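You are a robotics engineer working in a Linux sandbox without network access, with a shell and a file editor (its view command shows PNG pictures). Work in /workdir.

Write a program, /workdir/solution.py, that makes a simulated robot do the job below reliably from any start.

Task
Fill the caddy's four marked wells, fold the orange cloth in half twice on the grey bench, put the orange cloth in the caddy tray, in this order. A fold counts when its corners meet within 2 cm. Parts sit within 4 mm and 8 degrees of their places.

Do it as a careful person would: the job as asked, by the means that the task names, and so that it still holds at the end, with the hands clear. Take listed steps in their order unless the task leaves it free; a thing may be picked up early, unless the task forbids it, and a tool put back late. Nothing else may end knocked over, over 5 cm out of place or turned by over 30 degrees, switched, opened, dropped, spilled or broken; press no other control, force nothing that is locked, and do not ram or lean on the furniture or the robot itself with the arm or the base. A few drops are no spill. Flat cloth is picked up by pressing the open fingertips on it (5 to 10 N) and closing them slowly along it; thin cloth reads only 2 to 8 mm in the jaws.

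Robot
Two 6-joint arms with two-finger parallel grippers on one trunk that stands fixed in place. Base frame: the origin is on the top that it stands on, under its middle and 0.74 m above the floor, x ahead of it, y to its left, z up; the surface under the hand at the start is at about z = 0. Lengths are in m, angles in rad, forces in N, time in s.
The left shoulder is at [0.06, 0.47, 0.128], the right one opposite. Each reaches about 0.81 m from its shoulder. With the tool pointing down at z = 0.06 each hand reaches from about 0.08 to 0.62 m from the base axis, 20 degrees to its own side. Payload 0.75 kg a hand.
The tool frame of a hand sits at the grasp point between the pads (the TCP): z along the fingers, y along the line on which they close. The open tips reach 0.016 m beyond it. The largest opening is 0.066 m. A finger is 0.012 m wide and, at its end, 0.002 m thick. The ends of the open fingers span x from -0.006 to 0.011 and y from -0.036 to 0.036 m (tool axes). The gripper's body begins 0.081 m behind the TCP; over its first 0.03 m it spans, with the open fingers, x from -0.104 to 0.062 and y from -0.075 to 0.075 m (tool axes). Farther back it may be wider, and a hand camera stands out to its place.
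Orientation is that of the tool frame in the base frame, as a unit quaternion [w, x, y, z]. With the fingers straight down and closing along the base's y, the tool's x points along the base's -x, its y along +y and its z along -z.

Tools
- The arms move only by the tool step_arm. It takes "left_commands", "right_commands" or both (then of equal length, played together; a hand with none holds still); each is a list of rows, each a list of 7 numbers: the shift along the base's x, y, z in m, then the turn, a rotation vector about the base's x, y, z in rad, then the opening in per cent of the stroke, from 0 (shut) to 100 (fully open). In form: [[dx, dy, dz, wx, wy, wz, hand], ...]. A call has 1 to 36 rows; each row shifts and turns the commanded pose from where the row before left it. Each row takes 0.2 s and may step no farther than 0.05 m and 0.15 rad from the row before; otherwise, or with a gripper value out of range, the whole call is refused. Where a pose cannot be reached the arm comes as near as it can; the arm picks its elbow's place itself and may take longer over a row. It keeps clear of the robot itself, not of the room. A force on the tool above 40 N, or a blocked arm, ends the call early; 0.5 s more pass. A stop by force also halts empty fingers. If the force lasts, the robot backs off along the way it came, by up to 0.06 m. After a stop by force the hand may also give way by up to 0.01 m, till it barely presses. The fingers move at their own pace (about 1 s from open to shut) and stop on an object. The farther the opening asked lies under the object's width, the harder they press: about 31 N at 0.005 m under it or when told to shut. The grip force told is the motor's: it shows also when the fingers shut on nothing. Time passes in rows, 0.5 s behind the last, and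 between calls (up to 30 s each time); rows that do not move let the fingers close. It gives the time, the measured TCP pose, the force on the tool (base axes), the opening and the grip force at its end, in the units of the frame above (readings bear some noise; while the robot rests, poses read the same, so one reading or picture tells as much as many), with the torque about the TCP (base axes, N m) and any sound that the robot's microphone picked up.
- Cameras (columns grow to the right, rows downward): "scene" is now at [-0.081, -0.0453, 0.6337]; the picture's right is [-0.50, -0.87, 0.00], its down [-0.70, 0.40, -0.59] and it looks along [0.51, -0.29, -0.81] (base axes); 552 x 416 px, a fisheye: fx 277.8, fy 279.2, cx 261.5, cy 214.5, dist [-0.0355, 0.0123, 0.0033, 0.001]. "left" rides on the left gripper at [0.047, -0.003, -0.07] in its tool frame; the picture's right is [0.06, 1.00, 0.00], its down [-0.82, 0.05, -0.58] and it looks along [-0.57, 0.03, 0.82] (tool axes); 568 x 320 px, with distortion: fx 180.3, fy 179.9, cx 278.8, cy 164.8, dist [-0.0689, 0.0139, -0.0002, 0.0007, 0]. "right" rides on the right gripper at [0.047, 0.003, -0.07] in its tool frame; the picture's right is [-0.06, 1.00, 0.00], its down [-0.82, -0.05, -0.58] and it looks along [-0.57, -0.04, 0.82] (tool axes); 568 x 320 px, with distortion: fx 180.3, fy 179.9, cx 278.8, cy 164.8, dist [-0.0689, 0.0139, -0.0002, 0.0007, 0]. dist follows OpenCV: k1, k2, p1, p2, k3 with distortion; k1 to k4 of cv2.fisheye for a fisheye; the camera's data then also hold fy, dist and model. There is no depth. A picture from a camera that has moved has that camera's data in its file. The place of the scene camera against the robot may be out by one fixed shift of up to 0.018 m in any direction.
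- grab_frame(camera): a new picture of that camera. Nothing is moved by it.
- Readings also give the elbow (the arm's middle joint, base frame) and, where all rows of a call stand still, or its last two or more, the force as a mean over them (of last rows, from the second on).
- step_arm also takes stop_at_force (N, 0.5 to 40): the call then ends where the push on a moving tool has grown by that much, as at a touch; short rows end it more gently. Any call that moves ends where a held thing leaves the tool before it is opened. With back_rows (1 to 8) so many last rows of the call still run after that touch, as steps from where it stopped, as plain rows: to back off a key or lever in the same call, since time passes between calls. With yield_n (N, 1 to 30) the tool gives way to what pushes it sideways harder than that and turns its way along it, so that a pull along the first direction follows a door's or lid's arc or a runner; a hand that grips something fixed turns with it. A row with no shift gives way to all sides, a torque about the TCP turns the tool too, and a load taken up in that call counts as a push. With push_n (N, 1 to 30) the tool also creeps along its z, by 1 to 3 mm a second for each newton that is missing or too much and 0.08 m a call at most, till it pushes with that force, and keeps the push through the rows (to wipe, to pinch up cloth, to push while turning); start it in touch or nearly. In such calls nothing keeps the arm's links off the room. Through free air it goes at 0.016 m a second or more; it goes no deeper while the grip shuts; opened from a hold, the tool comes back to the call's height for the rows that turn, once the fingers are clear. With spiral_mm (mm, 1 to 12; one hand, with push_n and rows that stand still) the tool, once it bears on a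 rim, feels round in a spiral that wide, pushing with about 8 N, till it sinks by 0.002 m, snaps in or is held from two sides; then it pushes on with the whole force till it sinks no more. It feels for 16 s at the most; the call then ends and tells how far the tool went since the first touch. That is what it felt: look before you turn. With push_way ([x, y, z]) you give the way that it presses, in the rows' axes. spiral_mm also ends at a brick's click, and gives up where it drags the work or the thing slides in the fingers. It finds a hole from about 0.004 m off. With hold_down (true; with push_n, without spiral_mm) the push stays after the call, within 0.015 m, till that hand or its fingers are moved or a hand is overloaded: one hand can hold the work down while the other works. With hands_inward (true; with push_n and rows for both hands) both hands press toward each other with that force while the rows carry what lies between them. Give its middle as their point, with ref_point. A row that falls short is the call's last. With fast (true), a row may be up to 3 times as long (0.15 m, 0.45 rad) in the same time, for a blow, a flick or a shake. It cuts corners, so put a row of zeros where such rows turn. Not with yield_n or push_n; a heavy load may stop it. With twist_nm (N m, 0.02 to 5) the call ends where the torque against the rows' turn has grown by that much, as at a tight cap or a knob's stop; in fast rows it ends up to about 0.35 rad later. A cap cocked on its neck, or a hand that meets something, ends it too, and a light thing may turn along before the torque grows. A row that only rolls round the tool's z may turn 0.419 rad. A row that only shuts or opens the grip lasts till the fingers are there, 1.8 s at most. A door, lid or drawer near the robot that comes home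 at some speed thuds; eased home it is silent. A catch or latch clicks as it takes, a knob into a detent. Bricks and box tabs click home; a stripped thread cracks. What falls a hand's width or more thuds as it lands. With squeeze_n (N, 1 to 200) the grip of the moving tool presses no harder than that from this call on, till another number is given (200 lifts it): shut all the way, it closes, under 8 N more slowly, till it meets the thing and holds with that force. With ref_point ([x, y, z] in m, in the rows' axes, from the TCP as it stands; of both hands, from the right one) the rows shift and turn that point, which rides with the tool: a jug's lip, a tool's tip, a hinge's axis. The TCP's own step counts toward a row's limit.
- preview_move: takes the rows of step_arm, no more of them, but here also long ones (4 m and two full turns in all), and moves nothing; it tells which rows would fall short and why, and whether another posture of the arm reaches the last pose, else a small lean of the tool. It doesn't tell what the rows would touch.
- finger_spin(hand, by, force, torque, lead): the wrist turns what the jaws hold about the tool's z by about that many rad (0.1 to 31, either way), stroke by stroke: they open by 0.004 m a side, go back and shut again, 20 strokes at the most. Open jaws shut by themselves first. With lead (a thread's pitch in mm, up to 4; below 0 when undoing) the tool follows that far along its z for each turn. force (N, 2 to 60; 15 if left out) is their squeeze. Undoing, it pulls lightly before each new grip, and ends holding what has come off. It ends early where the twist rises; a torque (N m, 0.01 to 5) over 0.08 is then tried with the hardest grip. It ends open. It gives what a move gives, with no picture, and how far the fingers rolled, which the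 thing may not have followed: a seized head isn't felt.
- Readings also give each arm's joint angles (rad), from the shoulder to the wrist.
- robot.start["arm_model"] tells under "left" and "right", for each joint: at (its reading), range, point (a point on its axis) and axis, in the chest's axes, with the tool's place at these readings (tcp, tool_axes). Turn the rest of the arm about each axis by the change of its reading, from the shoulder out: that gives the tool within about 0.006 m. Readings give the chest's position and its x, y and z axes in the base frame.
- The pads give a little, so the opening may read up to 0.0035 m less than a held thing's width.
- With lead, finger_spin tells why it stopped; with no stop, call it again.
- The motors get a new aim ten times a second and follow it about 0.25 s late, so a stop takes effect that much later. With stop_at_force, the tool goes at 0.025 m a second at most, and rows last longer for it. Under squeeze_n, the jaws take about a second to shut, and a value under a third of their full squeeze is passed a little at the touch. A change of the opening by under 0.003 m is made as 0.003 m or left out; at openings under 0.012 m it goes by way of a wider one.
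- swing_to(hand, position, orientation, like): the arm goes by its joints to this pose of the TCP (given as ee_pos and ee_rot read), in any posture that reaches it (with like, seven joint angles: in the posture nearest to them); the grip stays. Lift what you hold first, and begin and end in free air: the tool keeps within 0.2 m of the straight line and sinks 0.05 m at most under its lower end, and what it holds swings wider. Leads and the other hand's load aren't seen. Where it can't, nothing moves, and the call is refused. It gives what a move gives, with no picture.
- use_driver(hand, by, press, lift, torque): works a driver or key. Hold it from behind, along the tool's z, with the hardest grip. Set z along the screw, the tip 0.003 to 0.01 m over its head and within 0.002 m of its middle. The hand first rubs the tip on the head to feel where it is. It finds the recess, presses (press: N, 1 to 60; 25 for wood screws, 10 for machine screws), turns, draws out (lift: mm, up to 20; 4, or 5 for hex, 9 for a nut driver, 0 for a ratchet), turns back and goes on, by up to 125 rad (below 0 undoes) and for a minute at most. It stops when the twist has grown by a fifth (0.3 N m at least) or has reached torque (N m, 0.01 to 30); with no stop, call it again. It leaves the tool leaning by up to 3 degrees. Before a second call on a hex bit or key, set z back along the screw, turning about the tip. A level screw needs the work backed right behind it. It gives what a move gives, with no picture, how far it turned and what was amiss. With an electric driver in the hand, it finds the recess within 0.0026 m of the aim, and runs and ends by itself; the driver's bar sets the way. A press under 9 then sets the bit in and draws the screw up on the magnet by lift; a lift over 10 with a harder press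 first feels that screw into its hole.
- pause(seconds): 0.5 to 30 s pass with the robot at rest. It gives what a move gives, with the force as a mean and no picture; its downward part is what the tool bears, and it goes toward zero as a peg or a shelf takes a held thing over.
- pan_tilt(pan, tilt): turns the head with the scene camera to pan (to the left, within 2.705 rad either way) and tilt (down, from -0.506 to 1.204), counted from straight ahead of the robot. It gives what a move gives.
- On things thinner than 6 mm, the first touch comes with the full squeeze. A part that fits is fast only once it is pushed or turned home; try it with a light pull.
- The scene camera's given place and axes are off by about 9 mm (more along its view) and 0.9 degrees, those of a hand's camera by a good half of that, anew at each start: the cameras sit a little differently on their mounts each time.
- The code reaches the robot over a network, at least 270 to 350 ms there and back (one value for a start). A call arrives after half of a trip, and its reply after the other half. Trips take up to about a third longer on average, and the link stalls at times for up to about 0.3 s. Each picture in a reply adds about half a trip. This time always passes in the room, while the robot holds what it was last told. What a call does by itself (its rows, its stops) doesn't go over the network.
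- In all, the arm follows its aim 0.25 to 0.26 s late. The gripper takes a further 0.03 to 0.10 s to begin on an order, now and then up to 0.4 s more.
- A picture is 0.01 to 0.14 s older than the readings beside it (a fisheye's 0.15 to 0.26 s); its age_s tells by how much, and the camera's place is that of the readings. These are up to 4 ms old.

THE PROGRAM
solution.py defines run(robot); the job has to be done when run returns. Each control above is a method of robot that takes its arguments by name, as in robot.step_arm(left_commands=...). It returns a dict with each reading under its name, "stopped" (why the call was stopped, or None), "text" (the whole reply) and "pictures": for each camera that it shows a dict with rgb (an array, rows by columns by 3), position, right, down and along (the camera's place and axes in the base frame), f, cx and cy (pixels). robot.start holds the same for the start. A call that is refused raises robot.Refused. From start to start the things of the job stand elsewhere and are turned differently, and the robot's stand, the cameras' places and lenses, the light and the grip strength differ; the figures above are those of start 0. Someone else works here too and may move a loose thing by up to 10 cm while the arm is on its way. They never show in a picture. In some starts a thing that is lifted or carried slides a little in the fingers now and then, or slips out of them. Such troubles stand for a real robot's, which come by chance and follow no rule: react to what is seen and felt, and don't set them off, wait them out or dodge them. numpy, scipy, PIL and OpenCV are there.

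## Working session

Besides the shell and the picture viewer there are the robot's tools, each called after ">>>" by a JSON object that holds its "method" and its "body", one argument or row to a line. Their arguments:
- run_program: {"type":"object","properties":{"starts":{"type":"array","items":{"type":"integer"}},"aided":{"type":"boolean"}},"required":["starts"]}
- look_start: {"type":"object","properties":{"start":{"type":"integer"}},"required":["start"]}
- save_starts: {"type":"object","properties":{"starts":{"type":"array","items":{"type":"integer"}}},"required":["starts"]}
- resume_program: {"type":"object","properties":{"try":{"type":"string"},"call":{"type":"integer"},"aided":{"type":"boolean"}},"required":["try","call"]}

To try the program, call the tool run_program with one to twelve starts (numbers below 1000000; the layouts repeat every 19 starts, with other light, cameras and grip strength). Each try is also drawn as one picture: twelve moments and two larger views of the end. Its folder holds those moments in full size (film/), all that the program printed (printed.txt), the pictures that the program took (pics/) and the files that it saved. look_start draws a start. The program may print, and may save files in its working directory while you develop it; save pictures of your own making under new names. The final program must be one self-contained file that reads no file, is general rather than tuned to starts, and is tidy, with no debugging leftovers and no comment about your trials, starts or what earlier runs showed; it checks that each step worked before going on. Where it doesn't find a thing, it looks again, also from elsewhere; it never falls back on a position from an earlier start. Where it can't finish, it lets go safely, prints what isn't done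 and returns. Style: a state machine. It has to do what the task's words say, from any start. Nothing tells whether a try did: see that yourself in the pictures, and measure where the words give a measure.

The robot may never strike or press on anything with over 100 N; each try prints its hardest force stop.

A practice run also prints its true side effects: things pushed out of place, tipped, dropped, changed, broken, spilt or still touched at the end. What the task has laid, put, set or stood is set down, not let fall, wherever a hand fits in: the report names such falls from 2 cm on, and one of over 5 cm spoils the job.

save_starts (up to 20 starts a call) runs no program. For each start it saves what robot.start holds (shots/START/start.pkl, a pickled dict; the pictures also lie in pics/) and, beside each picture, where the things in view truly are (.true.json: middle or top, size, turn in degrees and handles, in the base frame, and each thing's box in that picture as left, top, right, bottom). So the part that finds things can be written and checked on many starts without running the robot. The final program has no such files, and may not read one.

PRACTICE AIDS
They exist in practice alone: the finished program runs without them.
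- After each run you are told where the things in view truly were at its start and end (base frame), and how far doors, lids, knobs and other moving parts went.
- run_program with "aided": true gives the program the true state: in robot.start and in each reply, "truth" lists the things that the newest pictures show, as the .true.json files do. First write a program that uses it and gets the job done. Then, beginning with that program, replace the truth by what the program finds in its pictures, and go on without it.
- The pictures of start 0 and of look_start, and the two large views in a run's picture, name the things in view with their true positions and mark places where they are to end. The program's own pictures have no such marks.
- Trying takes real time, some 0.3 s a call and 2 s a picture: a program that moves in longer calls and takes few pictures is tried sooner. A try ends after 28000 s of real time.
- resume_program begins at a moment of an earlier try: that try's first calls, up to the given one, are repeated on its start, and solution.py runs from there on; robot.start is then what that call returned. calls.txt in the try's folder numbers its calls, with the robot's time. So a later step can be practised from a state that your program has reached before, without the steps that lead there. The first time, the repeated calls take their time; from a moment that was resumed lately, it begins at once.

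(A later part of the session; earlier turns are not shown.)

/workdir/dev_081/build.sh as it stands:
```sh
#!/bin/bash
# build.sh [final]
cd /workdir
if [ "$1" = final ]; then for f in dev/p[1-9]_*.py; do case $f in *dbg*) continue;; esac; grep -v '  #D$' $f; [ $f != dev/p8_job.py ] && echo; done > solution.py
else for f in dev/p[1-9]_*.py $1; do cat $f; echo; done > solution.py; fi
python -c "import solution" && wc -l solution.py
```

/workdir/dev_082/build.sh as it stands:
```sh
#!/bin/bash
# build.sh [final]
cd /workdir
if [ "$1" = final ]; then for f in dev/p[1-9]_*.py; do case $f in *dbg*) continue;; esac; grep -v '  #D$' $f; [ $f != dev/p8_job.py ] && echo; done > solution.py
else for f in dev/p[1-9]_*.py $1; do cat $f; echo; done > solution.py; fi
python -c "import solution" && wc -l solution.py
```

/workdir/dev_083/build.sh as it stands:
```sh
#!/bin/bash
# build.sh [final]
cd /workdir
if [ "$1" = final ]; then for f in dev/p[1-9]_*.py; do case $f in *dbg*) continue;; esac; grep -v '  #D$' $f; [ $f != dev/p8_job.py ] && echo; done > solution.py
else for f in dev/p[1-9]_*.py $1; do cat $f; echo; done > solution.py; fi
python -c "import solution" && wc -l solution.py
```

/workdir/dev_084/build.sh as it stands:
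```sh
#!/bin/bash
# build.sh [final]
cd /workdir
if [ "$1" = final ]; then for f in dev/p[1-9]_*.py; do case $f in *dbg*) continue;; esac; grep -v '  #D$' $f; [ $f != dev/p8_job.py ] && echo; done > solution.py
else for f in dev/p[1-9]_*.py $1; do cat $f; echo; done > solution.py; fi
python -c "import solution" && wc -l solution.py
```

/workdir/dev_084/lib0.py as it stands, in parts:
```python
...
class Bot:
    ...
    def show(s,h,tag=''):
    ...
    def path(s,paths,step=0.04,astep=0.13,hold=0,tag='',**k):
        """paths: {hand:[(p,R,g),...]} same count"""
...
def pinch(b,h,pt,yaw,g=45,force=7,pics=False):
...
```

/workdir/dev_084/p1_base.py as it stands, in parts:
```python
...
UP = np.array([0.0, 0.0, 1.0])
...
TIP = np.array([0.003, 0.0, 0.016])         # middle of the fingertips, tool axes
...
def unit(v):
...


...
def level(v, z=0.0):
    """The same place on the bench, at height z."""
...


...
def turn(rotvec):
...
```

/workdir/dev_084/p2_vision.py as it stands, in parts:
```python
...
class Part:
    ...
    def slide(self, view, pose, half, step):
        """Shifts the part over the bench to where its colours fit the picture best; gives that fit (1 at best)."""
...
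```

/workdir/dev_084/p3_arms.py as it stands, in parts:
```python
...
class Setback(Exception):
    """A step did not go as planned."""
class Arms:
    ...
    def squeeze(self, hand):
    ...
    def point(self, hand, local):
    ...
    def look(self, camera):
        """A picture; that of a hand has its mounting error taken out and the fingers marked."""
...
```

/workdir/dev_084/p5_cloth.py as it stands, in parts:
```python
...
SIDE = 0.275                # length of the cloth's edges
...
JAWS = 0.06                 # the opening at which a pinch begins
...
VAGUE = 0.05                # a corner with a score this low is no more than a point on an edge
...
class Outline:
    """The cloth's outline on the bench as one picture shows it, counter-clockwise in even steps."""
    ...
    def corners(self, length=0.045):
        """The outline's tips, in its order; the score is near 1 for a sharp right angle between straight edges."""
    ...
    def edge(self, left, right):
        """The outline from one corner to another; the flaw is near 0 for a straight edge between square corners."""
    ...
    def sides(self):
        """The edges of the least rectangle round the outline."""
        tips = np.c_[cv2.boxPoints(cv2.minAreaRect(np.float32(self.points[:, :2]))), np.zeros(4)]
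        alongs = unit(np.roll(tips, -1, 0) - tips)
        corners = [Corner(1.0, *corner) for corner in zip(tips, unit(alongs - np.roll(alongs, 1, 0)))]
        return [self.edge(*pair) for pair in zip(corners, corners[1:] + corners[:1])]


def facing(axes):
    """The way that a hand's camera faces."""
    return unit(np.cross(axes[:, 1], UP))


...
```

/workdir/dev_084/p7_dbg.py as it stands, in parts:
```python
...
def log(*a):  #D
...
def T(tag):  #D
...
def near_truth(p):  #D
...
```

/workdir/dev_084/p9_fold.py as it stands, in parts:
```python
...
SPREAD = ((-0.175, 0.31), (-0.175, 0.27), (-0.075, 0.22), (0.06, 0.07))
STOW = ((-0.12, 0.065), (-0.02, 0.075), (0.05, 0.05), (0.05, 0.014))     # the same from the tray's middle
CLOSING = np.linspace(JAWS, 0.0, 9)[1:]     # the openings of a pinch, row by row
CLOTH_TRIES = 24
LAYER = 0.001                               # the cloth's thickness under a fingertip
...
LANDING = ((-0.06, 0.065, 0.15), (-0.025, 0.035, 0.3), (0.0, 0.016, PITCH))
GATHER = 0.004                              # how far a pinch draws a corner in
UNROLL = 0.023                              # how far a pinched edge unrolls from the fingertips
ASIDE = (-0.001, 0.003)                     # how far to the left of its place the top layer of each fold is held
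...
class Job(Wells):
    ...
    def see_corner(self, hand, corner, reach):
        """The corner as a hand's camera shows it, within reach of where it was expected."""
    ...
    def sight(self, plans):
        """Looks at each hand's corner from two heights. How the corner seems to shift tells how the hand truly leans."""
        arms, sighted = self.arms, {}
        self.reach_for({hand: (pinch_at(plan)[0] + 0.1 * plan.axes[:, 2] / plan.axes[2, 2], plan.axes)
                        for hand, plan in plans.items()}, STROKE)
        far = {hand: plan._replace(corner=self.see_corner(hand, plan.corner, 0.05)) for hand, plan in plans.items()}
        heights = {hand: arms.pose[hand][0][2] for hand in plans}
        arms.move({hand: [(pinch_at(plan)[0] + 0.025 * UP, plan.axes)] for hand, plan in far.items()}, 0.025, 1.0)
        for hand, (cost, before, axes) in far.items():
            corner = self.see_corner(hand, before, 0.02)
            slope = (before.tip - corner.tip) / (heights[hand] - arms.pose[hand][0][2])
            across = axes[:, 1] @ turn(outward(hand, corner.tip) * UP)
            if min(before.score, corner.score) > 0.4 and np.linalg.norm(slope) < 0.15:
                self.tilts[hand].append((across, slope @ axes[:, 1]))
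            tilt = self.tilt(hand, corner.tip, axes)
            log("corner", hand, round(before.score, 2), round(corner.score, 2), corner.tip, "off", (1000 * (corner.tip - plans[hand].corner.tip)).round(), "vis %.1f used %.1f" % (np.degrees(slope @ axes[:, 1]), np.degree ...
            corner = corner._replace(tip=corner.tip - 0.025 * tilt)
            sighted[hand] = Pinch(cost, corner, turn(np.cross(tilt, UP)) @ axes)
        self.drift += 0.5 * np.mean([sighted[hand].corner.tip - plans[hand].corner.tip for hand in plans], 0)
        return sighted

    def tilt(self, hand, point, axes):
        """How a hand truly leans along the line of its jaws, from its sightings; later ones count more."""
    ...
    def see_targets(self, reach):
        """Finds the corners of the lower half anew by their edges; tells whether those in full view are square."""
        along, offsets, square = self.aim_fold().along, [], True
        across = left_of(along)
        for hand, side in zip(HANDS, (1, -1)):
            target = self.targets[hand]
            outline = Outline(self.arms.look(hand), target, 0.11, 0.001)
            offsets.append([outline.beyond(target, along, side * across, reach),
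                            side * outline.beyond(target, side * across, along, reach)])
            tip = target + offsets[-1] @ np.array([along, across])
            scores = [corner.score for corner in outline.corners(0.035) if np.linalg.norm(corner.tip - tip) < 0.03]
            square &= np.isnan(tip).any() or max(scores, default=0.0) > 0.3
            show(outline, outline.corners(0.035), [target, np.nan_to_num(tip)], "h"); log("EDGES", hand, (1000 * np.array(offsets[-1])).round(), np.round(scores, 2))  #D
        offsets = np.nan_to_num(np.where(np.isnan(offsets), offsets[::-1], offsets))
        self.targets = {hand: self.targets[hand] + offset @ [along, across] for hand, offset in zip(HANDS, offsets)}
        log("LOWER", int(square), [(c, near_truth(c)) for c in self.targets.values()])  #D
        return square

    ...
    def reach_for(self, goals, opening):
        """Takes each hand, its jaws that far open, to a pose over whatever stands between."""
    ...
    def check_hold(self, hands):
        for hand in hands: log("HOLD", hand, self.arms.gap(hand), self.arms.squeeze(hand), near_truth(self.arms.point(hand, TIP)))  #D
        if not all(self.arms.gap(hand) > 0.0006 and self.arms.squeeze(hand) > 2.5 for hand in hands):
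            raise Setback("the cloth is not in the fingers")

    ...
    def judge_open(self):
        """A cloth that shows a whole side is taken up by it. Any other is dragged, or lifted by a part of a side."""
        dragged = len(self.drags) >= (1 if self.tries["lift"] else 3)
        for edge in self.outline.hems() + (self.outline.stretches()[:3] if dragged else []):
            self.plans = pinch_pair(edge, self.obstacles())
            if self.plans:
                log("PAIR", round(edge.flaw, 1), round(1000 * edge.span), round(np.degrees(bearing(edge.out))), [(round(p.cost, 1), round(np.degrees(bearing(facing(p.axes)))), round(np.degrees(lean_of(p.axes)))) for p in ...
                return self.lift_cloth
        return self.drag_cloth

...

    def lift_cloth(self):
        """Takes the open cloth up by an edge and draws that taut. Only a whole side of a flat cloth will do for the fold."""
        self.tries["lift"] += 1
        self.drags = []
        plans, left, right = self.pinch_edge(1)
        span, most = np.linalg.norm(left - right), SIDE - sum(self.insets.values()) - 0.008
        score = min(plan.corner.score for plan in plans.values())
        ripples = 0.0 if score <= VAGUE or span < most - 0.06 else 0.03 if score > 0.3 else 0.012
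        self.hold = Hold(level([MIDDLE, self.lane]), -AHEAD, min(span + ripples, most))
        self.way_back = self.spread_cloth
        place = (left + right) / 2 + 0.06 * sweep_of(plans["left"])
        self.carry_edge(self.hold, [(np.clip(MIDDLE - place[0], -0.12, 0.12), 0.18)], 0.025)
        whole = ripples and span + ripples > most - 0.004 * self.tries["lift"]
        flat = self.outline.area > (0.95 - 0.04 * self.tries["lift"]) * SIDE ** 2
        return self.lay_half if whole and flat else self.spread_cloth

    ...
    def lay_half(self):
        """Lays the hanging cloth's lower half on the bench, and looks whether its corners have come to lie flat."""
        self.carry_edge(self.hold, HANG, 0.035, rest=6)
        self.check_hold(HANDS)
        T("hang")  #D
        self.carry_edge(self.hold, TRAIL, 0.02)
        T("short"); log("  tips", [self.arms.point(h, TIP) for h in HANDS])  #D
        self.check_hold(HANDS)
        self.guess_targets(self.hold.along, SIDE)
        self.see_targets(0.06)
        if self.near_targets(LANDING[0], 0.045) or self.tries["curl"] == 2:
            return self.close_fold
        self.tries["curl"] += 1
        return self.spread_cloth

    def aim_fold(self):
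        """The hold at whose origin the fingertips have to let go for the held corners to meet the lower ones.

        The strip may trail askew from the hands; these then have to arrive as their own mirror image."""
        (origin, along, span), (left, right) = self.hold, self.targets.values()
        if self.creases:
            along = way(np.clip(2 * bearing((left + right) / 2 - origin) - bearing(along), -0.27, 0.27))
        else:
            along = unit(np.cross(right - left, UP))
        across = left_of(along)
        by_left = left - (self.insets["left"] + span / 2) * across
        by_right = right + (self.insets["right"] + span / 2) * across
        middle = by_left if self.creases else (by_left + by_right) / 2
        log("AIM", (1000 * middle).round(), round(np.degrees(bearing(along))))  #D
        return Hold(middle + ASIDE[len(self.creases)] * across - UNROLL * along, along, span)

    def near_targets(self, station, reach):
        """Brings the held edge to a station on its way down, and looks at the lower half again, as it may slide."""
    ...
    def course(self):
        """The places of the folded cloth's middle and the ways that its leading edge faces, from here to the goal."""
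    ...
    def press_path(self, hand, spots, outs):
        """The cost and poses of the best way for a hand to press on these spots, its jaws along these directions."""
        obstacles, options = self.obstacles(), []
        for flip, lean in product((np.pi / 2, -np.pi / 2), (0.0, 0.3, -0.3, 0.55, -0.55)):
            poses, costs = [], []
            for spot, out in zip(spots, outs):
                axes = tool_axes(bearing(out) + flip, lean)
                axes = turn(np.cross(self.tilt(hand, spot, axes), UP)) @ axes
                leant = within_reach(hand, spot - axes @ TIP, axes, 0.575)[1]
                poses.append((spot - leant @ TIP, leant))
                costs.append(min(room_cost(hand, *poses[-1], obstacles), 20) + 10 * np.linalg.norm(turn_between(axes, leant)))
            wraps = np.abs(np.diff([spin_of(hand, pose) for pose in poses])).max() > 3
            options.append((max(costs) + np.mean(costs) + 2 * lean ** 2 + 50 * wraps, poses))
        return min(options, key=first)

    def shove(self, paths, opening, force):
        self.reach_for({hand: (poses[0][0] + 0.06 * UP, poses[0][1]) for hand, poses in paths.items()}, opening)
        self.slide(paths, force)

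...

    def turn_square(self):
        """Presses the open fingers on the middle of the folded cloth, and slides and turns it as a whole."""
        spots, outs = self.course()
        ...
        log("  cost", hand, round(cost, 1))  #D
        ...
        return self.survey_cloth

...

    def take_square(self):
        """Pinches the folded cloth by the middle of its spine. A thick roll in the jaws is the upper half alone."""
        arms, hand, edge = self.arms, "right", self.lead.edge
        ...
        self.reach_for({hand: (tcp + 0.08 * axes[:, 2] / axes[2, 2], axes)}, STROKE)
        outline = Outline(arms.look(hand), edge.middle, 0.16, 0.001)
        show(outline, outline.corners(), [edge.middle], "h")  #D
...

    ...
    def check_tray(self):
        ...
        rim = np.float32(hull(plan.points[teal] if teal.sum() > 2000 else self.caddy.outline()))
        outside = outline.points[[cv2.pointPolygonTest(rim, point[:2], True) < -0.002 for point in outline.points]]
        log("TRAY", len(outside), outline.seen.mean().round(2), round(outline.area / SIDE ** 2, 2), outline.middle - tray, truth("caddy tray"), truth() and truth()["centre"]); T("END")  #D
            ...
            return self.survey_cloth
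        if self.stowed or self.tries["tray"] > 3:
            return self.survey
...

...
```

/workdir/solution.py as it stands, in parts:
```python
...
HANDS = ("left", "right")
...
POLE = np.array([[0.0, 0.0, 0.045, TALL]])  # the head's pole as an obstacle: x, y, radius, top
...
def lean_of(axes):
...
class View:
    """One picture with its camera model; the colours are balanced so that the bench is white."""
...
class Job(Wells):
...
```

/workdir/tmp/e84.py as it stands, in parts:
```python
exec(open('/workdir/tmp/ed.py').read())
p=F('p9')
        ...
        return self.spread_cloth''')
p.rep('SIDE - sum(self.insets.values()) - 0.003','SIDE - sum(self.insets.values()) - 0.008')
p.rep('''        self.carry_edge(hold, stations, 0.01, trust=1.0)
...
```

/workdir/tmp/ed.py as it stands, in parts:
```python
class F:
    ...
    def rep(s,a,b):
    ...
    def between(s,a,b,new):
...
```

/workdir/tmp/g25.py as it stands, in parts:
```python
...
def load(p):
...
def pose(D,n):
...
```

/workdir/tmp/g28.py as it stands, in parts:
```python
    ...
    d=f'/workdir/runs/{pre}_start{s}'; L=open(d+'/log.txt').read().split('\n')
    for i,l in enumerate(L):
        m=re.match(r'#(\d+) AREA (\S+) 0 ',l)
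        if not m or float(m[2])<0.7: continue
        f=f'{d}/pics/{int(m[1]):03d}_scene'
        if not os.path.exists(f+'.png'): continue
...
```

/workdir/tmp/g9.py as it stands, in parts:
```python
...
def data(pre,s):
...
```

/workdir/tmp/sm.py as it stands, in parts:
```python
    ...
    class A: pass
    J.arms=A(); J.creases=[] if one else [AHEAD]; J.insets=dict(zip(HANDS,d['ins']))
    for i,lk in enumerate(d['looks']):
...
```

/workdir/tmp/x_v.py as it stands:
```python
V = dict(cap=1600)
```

```bash
cd /workdir/tmp; python - <<'E'
s=open('g28.py').read()
s=s.replace("    for i,l in enumerate(L):","""    import pickle,glob
    ns=[]
    with open(d+'/data.pkl','rb') as fh:
        while True:
            try: q=pickle.load(fh)
            except Exception: break
            if q['name']=='grab_frame' and q['k']['camera']=='scene': ns.append(q['n'])
    P=dict(zip(ns,sorted(glob.glob(d+'/pics/*_scene.png'))[1:]))
    for i,l in enumerate(L):""").replace("""f=f'{d}/pics/{int(m[1]):03d}_scene'""","f=P.get(int(m[1]),'x....')[:-4]")
open('g28.py','w').write(s)
E
python g28.py 082 083 084
```

```text
082 1 143 area 0.78 open 0.74 top 0.036 true 02 13: 349 240 seen 356 313 hull 0.93 ['lift_cloth']
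082 1 176 area 1.06 open 0.99 top 0.009 true 02 13: 392 385 seen 395 389 hull 0.98 ['lift_cloth']
082 2 171 area 0.99 open 0.91 top 0.015 true 02 13: 381 344 seen 391 376 hull 0.97 ['lift_cloth']
082 3 163 area 1.03 open 1.0 top 0.006 true 02 13: 391 387 seen 391 384 hull 0.98 ['lift_cloth']
082 3 201 area 1.02 open 1.0 top 0.009 true 02 13: 389 385 seen 389 383 hull 0.98 ['lift_cloth']
082 4 151 area 0.75 open 0.73 top 0.027 true 02 13: 235 297 seen 300 338 hull 0.96 ['drag_cloth']
082 4 165 area 0.76 open 0.76 top 0.028 true 02 13: 230 327 seen 315 334 hull 0.95 ['drag_cloth']
082 4 190 area 0.76 open 0.74 top 0.032 true 02 13: 233 304 seen 306 324 hull 0.98 ['lift_cloth']
082 4 224 area 0.95 open 0.93 top 0.028 true 02 13: 374 355 seen 364 369 hull 0.97 ['lift_cloth']
082 6 160 area 0.71 open 0.71 top 0.024 true 02 13: 268 276 seen 311 315 hull 0.95 ['lift_cloth']
082 6 194 area 0.98 open 0.99 top 0.013 true 02 13: 390 381 seen 379 370 hull 0.98 ['lift_cloth']
082 7 208 area 0.93 open 0.93 top 0.02 true 02 13: 388 363 seen 379 358 hull 0.97 ['lift_cloth']
082 9 179 area 0.74 open 0.72 top 0.031 true 02 13: 258 304 seen 311 342 hull 0.96 ['lift_cloth']
082 9 215 area 0.91 open 0.89 top 0.02 true 02 13: 360 291 seen 358 341 hull 0.98 ['lift_cloth']
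082 10 215 area 1.02 open 0.99 top 0.01 true 02 13: 385 367 seen 385 376 hull 0.98 ['lift_cloth']
082 13 205 area 0.98 open 0.98 top 0.011 true 02 13: 391 375 seen 384 372 hull 0.98 ['lift_cloth']
082 14 239 area 1.05 open 0.98 top 0.023 true 02 13: 387 370 seen 389 388 hull 0.98 ['lift_cloth']
082 16 247 area 0.99 open 0.98 top 0.028 true 02 13: 389 353 seen 384 365 hull 0.98 ['lift_cloth']
082 17 244 area 0.99 open 0.97 top 0.009 true 02 13: 386 363 seen 378 368 hull 0.98 ['lift_cloth']
083 0 175 area 0.99 open 0.98 top 0.01 true 02 13: 388 379 seen 379 377 hull 0.98 ['lift_cloth']
083 1 170 area 1.05 open 0.97 top 0.013 true 02 13: 391 376 seen 397 384 hull 0.98 ['lift_cloth']
083 1 211 area 1.04 open 0.97 top 0.016 true 02 13: 391 360 seen 399 374 hull 0.97 ['lift_cloth']
083 2 180 area 0.77 open 0.71 top 0.028 true 02 13: 221 273 seen 307 351 hull 0.94 ['lift_cloth']
083 2 212 area 1.08 open 0.99 top 0.015 true 02 13: 390 380 seen 399 396 hull 0.97 ['lift_cloth']
083 4 145 area 0.72 open 0.73 top 0.03 true 02 13: 268 274 seen 316 319 hull 0.96 ['lift_cloth']
083 4 179 area 1.01 open 0.99 top 0.012 true 02 13: 388 382 seen 390 374 hull 0.97 ['lift_cloth']
083 5 251 area 0.71 open 0.71 top 0.023 true 02 13: 273 267 seen 313 316 hull 0.97 ['lift_cloth']
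083 5 284 area 0.91 open 0.89 top 0.031 true 02 13: 358 348 seen 351 367 hull 0.94 ['lift_cloth']
083 6 166 area 0.71 open 0.71 top 0.026 true 02 13: 259 274 seen 306 313 hull 0.95 ['lift_cloth']
083 6 199 area 0.96 open 0.98 top 0.015 true 02 13: 386 378 seen 373 373 hull 0.98 ['lift_cloth']
083 8 166 area 0.79 open 0.81 top 0.049 true 02 13: 366 314 seen 358 306 hull 0.96 ['drag_cloth']
083 8 191 area 0.74 open 0.74 top 0.027 true 02 13: 360 256 seen 359 281 hull 0.98 ['lift_cloth']
083 8 224 area 1.01 open 0.99 top 0.022 true 02 13: 391 371 seen 387 375 hull 0.98 ['lift_cloth']
083 8 264 area 1.01 open 0.98 top 0.013 true 02 13: 389 379 seen 386 381 hull 0.98 ['lift_cloth']
083 11 216 area 1.03 open 0.95 top 0.018 true 02 13: 389 350 seen 400 358 hull 0.97 ['lift_cloth']
083 12 261 area 1.08 open 0.99 top 0.009 true 02 13: 390 379 seen 405 386 hull 0.98 ['lift_cloth']
083 15 153 area 0.72 open 0.71 top 0.03 true 02 13: 331 263 seen 326 309 hull 0.96 ['lift_cloth']
083 15 186 area 1.02 open 0.99 top 0.012 true 02 13: 391 366 seen 391 376 hull 0.97 ['lift_cloth']
083 16 207 area 0.99 open 0.97 top 0.028 true 02 13: 391 353 seen 387 365 hull 0.98 ['lift_cloth']
083 16 229 area 0.98 open 0.97 top 0.028 true 02 13: 392 350 seen 386 360 hull 0.98 ['lift_cloth']
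083 16 251 area 0.99 open 0.97 top 0.028 true 02 13: 393 351 seen 387 360 hull 0.98 ['lift_cloth']
083 16 273 area 0.97 open 0.96 top 0.028 true 02 13: 388 346 seen 382 355 hull 0.98 ['lift_cloth']
083 18 161 area 0.79 open 0.79 top 0.027 true 02 13: 268 336 seen 326 345 hull 0.96 ['lift_cloth']
083 18 195 area 0.96 open 0.94 top 0.021 true 02 13: 385 366 seen 380 375 hull 0.97 ['lift_cloth']
083 18 228 area 0.98 open 0.96 top 0.014 true 02 13: 381 375 seen 376 382 hull 0.97 ['lift_cloth']
083 18 360 area 0.94 open 0.93 top 0.017 true 02 13: 374 372 seen 367 377 hull 0.98 ['lift_cloth']
084 40 167 area 0.72 open 0.7 top 0.026 true 02 13: 251 254 seen 311 303 hull 0.97 ['lift_cloth']
084 40 200 area 0.98 open 0.98 top 0.01 true 02 13: 389 377 seen 382 371 hull 0.98 ['lift_cloth']
084 41 183 area 0.76 open 0.76 top 0.03 true 02 13: 319 355 seen 317 348 hull 0.95 ['drag_cloth']
084 41 197 area 1.02 open 1.0 top 0.008 true 02 13: 390 386 seen 388 381 hull 0.98 ['lift_cloth']
084 45 235 area 1.04 open 0.98 top 0.011 true 02 13: 388 375 seen 391 382 hull 0.98 ['lift_cloth']
084 47 212 area 0.71 open 0.72 top 0.029 true 02 13: 226 276 seen 307 306 hull 0.97 ['lift_cloth']
084 47 244 area 0.97 open 0.99 top 0.013 true 02 13: 390 360 seen 384 364 hull 0.97 ['lift_cloth']
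084 47 284 area 0.98 open 1.0 top 0.013 true 02 13: 388 369 seen 377 372 hull 0.98 ['lift_cloth']
084 47 323 area 0.98 open 0.99 top 0.011 true 02 13: 386 368 seen 379 371 hull 0.98 ['lift_cloth']
084 48 168 area 0.75 open 0.68 top 0.033 true 02 13: 292 244 seen 323 323 hull 0.93 ['lift_cloth']
084 48 203 area 0.73 open 0.68 top 0.028 true 02 13: 356 157 seen 377 257 hull 0.96 ['drag_cloth']
084 48 214 area 0.74 open 0.68 top 0.028 true 02 13: 354 157 seen 374 257 hull 0.95 ['lift_cloth']
084 48 225 area 0.74 open 0.68 top 0.027 true 02 13: 354 157 seen 374 257 hull 0.96 ['drag_cloth']
084 48 239 area 0.78 open 0.71 top 0.027 true 02 13: 358 180 seen 373 268 hull 0.93 ['lift_cloth']
084 48 273 area 0.76 open 0.7 top 0.023 true 02 13: 349 180 seen 379 264 hull 0.94 ['drag_cloth']
084 48 287 area 0.91 open 0.82 top 0.021 true 02 13: 343 229 seen 377 321 hull 0.96 ['drag_cloth']
084 48 301 area 0.84 open 0.77 top 0.023 true 02 13: 323 228 seen 360 324 hull 0.96 ['lift_cloth']
084 49 233 area 1.02 open 0.98 top 0.018 true 02 13: 388 341 seen 388 362 hull 0.98 ['drag_cloth']
084 49 243 area 1.02 open 0.98 top 0.018 true 02 13: 389 338 seen 392 359 hull 0.97 ['lift_cloth']
084 49 248 area 1.02 open 0.98 top 0.018 true 02 13: 389 338 seen 392 359 hull 0.97 ['drag_cloth']
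084 49 262 area 1.03 open 0.99 top 0.018 true 02 13: 391 340 seen 399 364 hull 0.98 ['lift_cloth']
084 49 294 area 1.02 open 0.98 top 0.019 true 02 13: 391 345 seen 394 371 hull 0.98 ['lift_cloth']
084 49 333 area 1.03 open 0.99 top 0.016 true 02 13: 393 356 seen 390 373 hull 0.98 ['lift_cloth']
084 49 372 area 0.99 open 0.95 top 0.016 true 02 13: 393 335 seen 391 354 hull 0.97 ['lift_cloth']
084 50 252 area 0.99 open 0.98 top 0.013 true 02 13: 386 379 seen 381 373 hull 0.97 ['lift_cloth']
084 51 248 area 1.02 open 0.96 top 0.013 true 02 13: 388 372 seen 394 379 hull 0.97 ['lift_cloth']
084 52 240 area 0.98 open 0.98 top 0.024 true 02 13: 388 363 seen 380 370 hull 0.98 ['lift_cloth']
084 54 199 area 0.98 open 0.98 top 0.027 true 02 13: 390 359 seen 383 368 hull 0.97 ['lift_cloth']
084 54 222 area 0.98 open 0.96 top 0.027 true 02 13: 393 351 seen 385 361 hull 0.98 ['lift_cloth']
084 54 244 area 0.97 open 0.96 top 0.027 true 02 13: 393 351 seen 386 359 hull 0.97 ['lift_cloth']
084 54 287 area 0.84 open 0.85 top 0.018 true 02 13: 363 292 seen 369 323 hull 0.96 ['lift_cloth']
084 55 226 area 0.91 open 0.98 top 0.016 true 02 13: 382 362 seen 358 358 hull 0.98 ['lift_cloth']
084 56 194 area 0.77 open 0.76 top 0.03 true 02 13: 316 205 seen 344 278 hull 0.98 ['drag_cloth']
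084 56 207 area 0.81 open 0.79 top 0.022 true 02 13: 326 217 seen 355 277 hull 0.98 ['lift_cloth']
084 56 215 area 0.81 open 0.79 top 0.022 true 02 13: 326 217 seen 355 277 hull 0.98 ['drag_cloth']
084 56 229 area 0.82 open 0.8 top 0.021 true 02 13: 330 218 seen 362 274 hull 0.97 ['lift_cloth']
084 56 237 area 0.82 open 0.8 top 0.021 true 02 13: 330 218 seen 360 274 hull 0.97 ['drag_cloth']
084 56 251 area 0.86 open 0.83 top 0.021 true 02 13: 361 224 seen 371 282 hull 0.97 ['lift_cloth']
084 56 259 area 0.86 open 0.83 top 0.021 true 02 13: 361 224 seen 371 282 hull 0.97 ['drag_cloth']
084 56 273 area 0.86 open 0.83 top 0.022 true 02 13: 365 217 seen 375 275 hull 0.98 ['lift_cloth']
084 56 306 area 0.97 open 0.91 top 0.016 true 02 13: 379 221 seen 392 308 hull 0.98 ['drag_cloth']
084 56 320 area 0.97 open 0.92 top 0.016 true 02 13: 385 218 seen 394 309 hull 0.98 ['lift_cloth']
084 56 354 area 0.89 open 0.85 top 0.026 true 02 13: 334 315 seen 356 347 hull 0.96 ['drag_cloth']
084 56 366 area 0.9 open 0.85 top 0.019 true 02 13: 328 314 seen 352 347 hull 0.97 ['lift_cloth']
```

```bash
cd /workdir; cat > tmp/e85.py <<'E'
exec(open('/workdir/tmp/ed.py').read())
p=F('p9')
p.rep("(0.05, 0.05), (0.05, 0.014))","(0.037, 0.05), (0.037, 0.014))")
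p.rep("UNROLL = 0.023                              # how far a pinched edge unrolls from the fingertips",
      "UNROLL = (0.017, 0.023)                     # how far the pinched edge of each fold unrolls from the fingertips")
p.rep("- UNROLL * along, along, span)","- UNROLL[len(self.creases)] * along, along, span)")
p.rep("""            corner = self.see_corner(hand, before, 0.02)
""","""            try:
                corner = self.see_corner(hand, before, 0.02)
            except Setback:
                corner = self.see_corner(hand, before._replace(score=VAGUE), 0.015)
""")
p.rep("self.arms.squeeze(hand) > 2.5","self.arms.squeeze(hand) > 1.5")
p.rep("SIDE - sum(self.insets.values()) - 0.008","SIDE - sum(self.insets.values()) - 0.003")
p.rep("""            target = self.targets[hand]
            outline = Outline(self.arms.look(hand), target, 0.11, 0.001)
""","""            target, view = self.targets[hand], self.arms.look(hand)
            tip = self.arms.point(hand, TIP)
            view.origin = view.origin - tip[2] * level(self.tilt(hand, tip, self.arms.pose[hand][1]))
            outline = Outline(view, target, 0.11, 0.001)
""")
p.rep("""            tip = target + offsets[-1] @ np.array([along, across])
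            scores = [corner.score for corner in outline.corners(0.035) if np.linalg.norm(corner.tip - tip) < 0.03]
            square &= np.isnan(tip).any() or max(scores, default=0.0) > 0.3
            show(outline, outline.corners(0.035), [target, np.nan_to_num(tip)], "h")""",
"""            found = target + offsets[-1] @ np.array([along, across])
            scores = [corner.score for corner in outline.corners(0.035) if np.linalg.norm(corner.tip - found) < 0.03]
            square &= np.isnan(found).any() or max(scores, default=0.0) > 0.1
            show(outline, outline.corners(0.035), [target, np.nan_to_num(found)], "h")""")
p.rep("""        if self.near_targets(LANDING[0], 0.045) or self.tries["curl"] == 2:""","""        if self.near_targets(LANDING[0], 0.045) or self.tries["curl"]:""")
p.rep("""        dragged = len(self.drags) >= (1 if self.tries["lift"] else 3)
""","""        if self.outline.area > 0.88 * SIDE ** 2 and self.tries["smooth"] < 2:
            return self.smooth_cloth
        dragged = len(self.drags) >= (1 if self.tries["lift"] else 3)
""")
p.rep("""    def lift_cloth(self):
""","""    def smooth_cloth(self):
        \"\"\"Presses on the open cloth at both ends of its shorter diagonal and draws that taut, to take out its pleats.\"\"\"
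        self.tries["smooth"] += 1
        start, end = self.outline.shorter_diagonal()
        halves = np.linalg.norm(end - start) / 2 - np.array([0.05, 0.035, 0.02])
        cost, paths = self.press_pair(np.tile((start + end) / 2, (3, 1)), np.tile(unit(end - start), (3, 1)), halves)
        log("SMOOTH", round(cost, 1), start, end, near_truth(start), near_truth(end))  #D
        if cost < 25:
            self.shove(paths, 0.004, 7)
        T("smoothed")  #D
        return self.survey_cloth

    def lift_cloth(self):
""")
p.rep("""        self.tries["lift"] += 1
        self.drags = []
""","""        self.tries["lift"] += 1
        self.tries["smooth"], self.drags = 0, []
""")
p.between("    def shove(self, paths, opening, force):","    def turn_square(self):",'''    def press_pair(self, middles, outs, halves):
        """The cost and paths of the best way for both hands to press that far to either side of these spots."""
        ends, options = halves[:, None] * outs, []
        for side in (1, -1):
            left = self.press_path("left", middles + side * ends, outs)
            right = self.press_path("right", middles - side * ends, outs)
            crossed = (side * outs[:, 1]).min() < -0.45 or not all(map(apart, left[1], right[1]))
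            options.append((left[0] + right[0] + 50 * crossed, {"left": left[1], "right": right[1]}))
        log("  costs", [round(o[0], 1) for o in options])  #D
        return min(options, key=first)

    def shove(self, paths, opening, force):
        self.reach_for({hand: (poses[0][0] + 0.06 * UP, poses[0][1]) for hand, poses in paths.items()}, opening)
        self.slide(paths, force)

    def turn_strip(self):
        """Presses on the strip near both ends, and slides and turns it as a whole, keeping it taut."""
        middles, outs = self.course()
        self.shove(self.press_pair(middles, outs, np.linspace(0.092, 0.096, len(outs)))[1], 0.004, 6)
        return self.survey_cloth

''')
p.between("        outline = Outline(arms.look(hand), edge.middle, 0.16, 0.001)","        axes = turn(np.cross(self.tilt(hand, spot, axes), UP)) @ axes\n        T(\"before\")  #D\n        self.pinch({hand: (spot",'''        spot = edge.middle + (self.see_spine(hand, edge) + JAWS / 2 - bite) * edge.out
''')
p.rep('''    def take_square(self):
''','''    def see_spine(self, hand, edge):
        """How far beyond an edge of the scene camera's outline the hand's camera has it. A part may hide it."""
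        with suppress(Setback):
            outline = Outline(self.arms.look(hand), edge.middle, 0.16, 0.001)
            show(outline, outline.corners(), [edge.middle], "h")  #D
            offsets = outline.points[outline.seen] - edge.middle
            spine = offsets[(np.abs(np.cross(edge.out, offsets)[:, 2]) < 0.03) & (np.abs(offsets @ edge.out) < 0.05)]
            if len(spine) >= 10:
                return np.median(spine @ edge.out)
        if self.tries["spine"] == 1:
            raise Setback("the folded cloth is not where it was")
        return 0.0

    def take_square(self):
''')
p.rep("point[:2], True) < -0.002 for point","point[:2], True) < -0.012 for point")
p.rep('if self.stowed or self.tries["tray"] > 3:','if self.stowed or self.tries["tray"] > 2:')
p.rep("CLOTH_TRIES = 24","CLOTH_TRIES = 30")
c=F('p5')
c.rep('''        return [self.edge(*pair) for pair in zip(corners, corners[1:] + corners[:1])]
''','''        return [self.edge(*pair) for pair in zip(corners, corners[1:] + corners[:1])]

    def shorter_diagonal(self):
        """Its two ends."""
        tips = [self.points[(self.points @ side.left.inward).argmin()] for side in self.sides()]
        return min(tips[::2], tips[1::2], key=lambda ends: np.linalg.norm(ends[1] - ends[0]))
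''')
E
python tmp/e85.py && echo 'V = dict(cap=1700)' > tmp/x_v.py && dev/build.sh tmp/x_v.py && cat dev/p8_job.py | sed -n 1,130p; grep -h "  costs" runs/08[34]_start*/log.txt | tr '\n' ' ' | cut -c1-1500
```

```text
2228 solution.py
# ---------------------------------------------------------------- the job

PARK = {"left": (np.array([0.22, 0.5, 0.25]), tool_axes(0.0)), "right": (np.array([0.25, -0.47, 0.25]), tool_axes(0.0))}
LOOKOUTS = (("right", (0.28, -0.2, 0.3)), ("left", (0.28, 0.15, 0.3)), ("right", (0.45, -0.2, 0.26)),
            ("left", (0.45, 0.15, 0.26)))
SLIDES = [(slid, turned) for turned in (0.0, 0.2, -0.2, 0.45, -0.45)        # how a part may have moved in the fingers
          for slid in (0.0, 0.007, 0.014, 0.021, 0.028, 0.035, 0.042, -0.007)]
JAM = 0.021                 # a hand that stays this far above its command is held up
PART_TRIES = 12
SETBACKS = 16


class Wells:
    """A state machine: each state does one step, checks it and returns the state that follows."""

    def __init__(self, robot):
        self.arms = Arms(robot)
        self.caddy = None
        self.caddy_seen = None          # the caddy as the scene camera has it
        self.caddy_error = None         # the caddy as the right hand has it, in the axes of caddy_seen
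        self.parts = {}                 # where each part was last seen
        self.seated = set()
        self.stowed = False             # whether the cloth was seen to lie in the tray
        self.misses = []                # (part, place) where a closer look did not find it
        self.tries = Counter()
        self.move = None                # the move under way
        self.held = None                # pose of the held part in tool axes
        self.clutter = np.zeros((0, 4))

    # ------------------------------------------------------------ shared steps

    def obstacles(self, but=None):
        rows = [POLE, self.clutter] + [footprint(part, pose) for part, pose in self.parts.items() if part is not but]
        if self.caddy is not None:
            corners = self.caddy.outline(margin=-0.004)
            for a, b in zip(corners, np.roll(corners, 1, axis=0)):
                rows += [[[*spot[:2], 0.004, Caddy.TOP]] for spot in np.linspace(a, b, 12)]
        return np.vstack(rows)

    def travel(self, hand, goal, load=None, but=None, step=0.045):
        """Takes a hand, with the points of its load (tool axes), to a pose over whatever stands between."""
        points = hand_points(self.arms.opening[hand])
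        points = points if load is None else np.vstack([points, load])
        self.arms.move({hand: route(hand, self.arms.pose[hand], goal, points, self.obstacles(but))}, step)

    def park(self):
        arms, paths = self.arms, {}
        for hand in HANDS:
            arms.unwind(hand, PARK[hand])
            tcp, axes = arms.pose[hand]
            if np.linalg.norm(tcp - PARK[hand][0]) > 0.04:
                start = (level(tcp, max(tcp[2], 0.2)), axes)
                poses = route(hand, start, PARK[hand], hand_points(STROKE), self.obstacles())
                paths[hand] = [start] + poses + poses[-1:] * (4 - len(poses))
        if paths:
            arms.move(paths, 0.048)

    def overview(self):
        """Parks the hands and takes a scene picture, in which the caddy is found anew."""
        self.park()
        for pan in (0.0, -0.45, 0.45):
            self.arms.head(pan, 1.0)
            view = self.arms.look("scene")
            if self.seated:
                middle, yaws, spread = self.caddy.origin, self.caddy.yaw + np.arange(-0.6, 0.61, 0.15), 0.16
            else:
                middle, yaws, spread = np.array([0.38, -0.1, 0.0]), np.arange(0, 6.28, 0.17), 0.33
            score, caddy = Caddy.search(view, middle, yaws, spread, self.tries["tray"] > 0)
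            log("overview caddy", score)  #D
            if score > 0.3:
                yaws = caddy.yaw + np.arange(-0.15, 0.16, 0.02)
                self.caddy_seen = Caddy.search(view, caddy.origin, yaws, 0.02, self.tries["tray"] > 0)[1]
                self.place_caddy(self.caddy_seen)
                return view
        raise Setback("the caddy is not in sight")

    def place_caddy(self, caddy):
        self.caddy = caddy
        self.parts.update({part: caddy.seat(part) for part in self.seated})

    def correct_caddy(self):
        """Places the caddy where the right hand will find it, by how far off the scene camera was before."""
        seen, error = self.caddy_seen, self.caddy_error
        if error:
            self.place_caddy(Caddy(seen.at(error.origin), seen.axes @ error.axes))

    def map_clutter(self, view, but_cloth=False):
        """Notes where the bench is not bare, leaving out the caddy and the parts."""
        plan = Plan((0.36, 0.0), 0.62, 0.004)
        known = np.any([view.mask("teal", 0.5)] + [part.cover(view, pose, 0.008) for part, pose in self.parts.items()], 0)
        if but_cloth:
            cloth = cv2.morphologyEx(np.uint8(view.mask("orange")), cv2.MORPH_OPEN, np.ones((4, 4), np.uint8))
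            known |= cv2.dilate(cloth, np.ones((9, 9), np.uint8)) > 0
        busy = plan.lay(view, ((view.sat > 0.14) | (view.val < 0.55)) & ~known) > 0.5
        busy &= plan.fill(self.caddy.outline(margin=0.03)) == 0
        busy &= (plan.points[..., 0] > 0.08) & (plan.points[..., 0] < WALL_X - 0.03)
        spots, counts = np.unique(np.round(plan.points[busy][:, :2] / 0.02), axis=0, return_counts=True)
        spots = 0.02 * spots[counts > 2]
        soft = view.holds(view.mask("orange"), view.project(np.c_[spots, np.zeros(len(spots))]))
        self.clutter = np.c_[spots, np.full(len(spots), 0.01), np.where(soft, 0.03, 0.042)]

    # ------------------------------------------------------------ filling the wells

    def locate(self, view, part):
        """Looks for a part anywhere in a picture but in its well, standing or lying; gives the fit and its pose."""
        def doubt(spot):
            failed = sum(other is part and np.linalg.norm(level(spot - place)) < 0.08 for other, place in self.misses)
            return 0.15 * failed + (0.3 if abs(spot[1]) > 0.42 else 0) + (1 if abs(spot[1]) > 0.7 else 0)

        free = view.free
        view.free = free & ~np.any([other.cover(view, self.caddy.seat(other), 0.006) for other in self.seated] + [~free], 0)
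        score, pose = part.search(view, doubt)
        if score < 0.6 or self.tries[part]:
            fallen = part.search(view, doubt, lying=True)
            log("lying", fallen)  #D
            score, pose = max((score, pose), (fallen[0] - 0.05, fallen[1]), key=first)
        view.free = free
        log("locate", part.name, score, pose)  #D
        return score, pose

    def in_well(self, view, part):
        """How well the picture fits the part standing in its well."""
        free, view.free = view.free, view.free & ~view.mask("teal", 0.5)
        score, _ = part.slide(view, self.caddy.seat(part), 0.007, 0.001)
        view.free = free
        log("in_well", part.name, score)  #D
        return score

    def survey(self):
        """Finds the caddy and the parts. One that was seated may be hidden; it counts unless it is seen elsewhere."""
#218   costs [np.float64(63.2), np.float64(2.7)] #254   costs [np.float64(65.2), np.float64(1.9)] #258   costs [np.float64(70.1), np.float64(3.4)] #304   costs [np.float64(99.9), np.float64(6.3)] #229   costs [np.float64(61.8), np.float64(2.5)] #316   costs [np.float64(99.7), np.float64(8.3)] #325   costs [np.float64(55.3), np.float64(0.6)] #403   costs [np.float64(60.8), np.float64(3.0)] #412   costs [np.float64(0.6), np.float64(1.0)] #421   costs [np.float64(0.6), np.float64(1.0)] #255   costs [np.float64(68.1), np.float64(2.0)] #223   costs [np.float64(67.8), np.float64(2.2)] #328   costs [np.float64(65.2), np.float64(2.0)] #246   costs [np.float64(68.3), np.float64(2.0)] #307   costs [np.float64(67.8), np.float64(4.3)] #243   costs [np.float64(68.8), np.float64(2.3)] #240   costs [np.float64(68.4), np.float64(2.7)] #280   costs [np.float64(100.5), np.float64(6.2)] #366   costs [np.float64(68.3), np.float64(2.1)] #345   costs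 [np.float64(122.6), np.float64(30.9)] #415   costs [np.float64(97.1), np.float64(5.2)] #296   costs [np.float64(98.1), np.float64(5.4)] #292   costs [np.float64(69.1), np.float64(2.3)] #282   costs [np.float64(103.2), np.float64(13.8)] #331   costs [np.float64(100.1), np.float64(9.3)] #340   costs [np.float64(56.6), np.float64(0.7)] #269   costs [np.float64(103.3), np.float64(9.4)] #409   costs [np.float64(61.1), np.float64(3.1)] 
```

```bash
cd /workdir; python - <<'E'
exec(open('/workdir/tmp/ed.py').read())
p=F('p9')
p.rep("""        if cost < 25:
            self.shove(paths, 0.004, 7)
        T("smoothed")  #D
""","""        if cost > 25:
            return self.judge_open
        self.shove(paths, 0.004, 7)
        T("smoothed")  #D
""")
E
dev/build.sh tmp/x_v.py; cd tmp; cat > sm2.py <<'E'
import sys,json,numpy as np
from PIL import Image
sys.path.insert(0,'/workdir')
import solution as S
from solution import *
S.log=lambda *a: print(*a)
for f in ('084_start49/pics/374_scene','084_start49/pics/270_scene','084_start49/pics/299_scene'):
    f='/workdir/runs/'+f
    shot=json.load(open(f+'.json')); shot['rgb']=np.array(Image.open(f+'.png').convert('RGB'))
    J=Job.__new__(Job); J.outline=Outline(View(shot),np.array([0.36,0.12,0.]),0.36,0.002); J.tries=Counter(); J.tilts={h:[] for h in HANDS}
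    J.obstacles=lambda: np.vstack([POLE]); J.shove=lambda p,o,f: print({h:[(q[0].round(3),round(np.degrees(lean_of(q[1])))) for q in v] for h,v in p.items()})
    print(J.smooth_cloth().__name__)
E
python sm2.py; sed -i 's/    J.arms=A();/    J.tilts={h:[] for h in HANDS}; J.arms=A(); J.arms.pose={h:(0,tool_axes(1.5)) for h in HANDS};/' sm.py; python sm.py 2>&1 | tail -5; cd ..; python - <<'E'
import ast,sys
src=open('solution.py').read(); t=ast.parse(src); print('ok')
E
python -m pyflakes solution.py 2>/dev/null | head; cp -r dev dev_085
```

```text
2229 solution.py
  costs [np.float64(60.7), np.float64(1.6)]
SMOOTH 1.6 [0.2016 0.2449 0.    ] [0.4955 0.0142 0.    ] None None
{'left': [(array([0.239, 0.212, 0.016]), 0), (array([0.227, 0.221, 0.016]), 0), (array([0.216, 0.23 , 0.016]), 0)], 'right': [(array([0.453, 0.041, 0.015]), 32), (array([0.464, 0.031, 0.015]), 32), (array([0.476, 0.022, 0.015]), 32)]}
survey_cloth
  costs [np.float64(0.9), np.float64(108.2)]
SMOOTH 0.9 [ 0.2309 -0.0362  0.    ] [0.4792 0.2274 0.    ] None None
{'left': [(array([0.447, 0.189, 0.016]), 0), (array([0.457, 0.2  , 0.016]), 0), (array([0.468, 0.211, 0.016]), 0)], 'right': [(array([0.263, 0.002, 0.016]), 0), (array([ 0.253, -0.009,  0.016]), 0), (array([ 0.242, -0.02 ,  0.016]), 0)]}
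survey_cloth
  costs [np.float64(0.9), np.float64(96.8)]
SMOOTH 0.9 [ 0.404  -0.0858  0.    ] [0.2993 0.2637 0.    ] None None
{'left': [(array([0.316, 0.217, 0.016]), 0), (array([0.312, 0.231, 0.016]), 0), (array([0.308, 0.245, 0.016]), 0)], 'right': [(array([ 0.393, -0.037,  0.016]), 0), (array([ 0.397, -0.051,  0.016]), 0), (array([ 0.401, -0.066,  0.016]), 0)]}
survey_cloth
AIM [329.  83.   0.] -168
EDGES left [nan -3.] []
EDGES right [-15.  -5.] [0.93]
LOWER 1 [(array([0.3159, 0.2181, 0.    ]), None), (array([ 0.3722, -0.0488,  0.    ]), None)]
FOLD1 5 high True [[373.0, -43.0, 1.0], [289.0, 217.0, 6.0]]
ok
```

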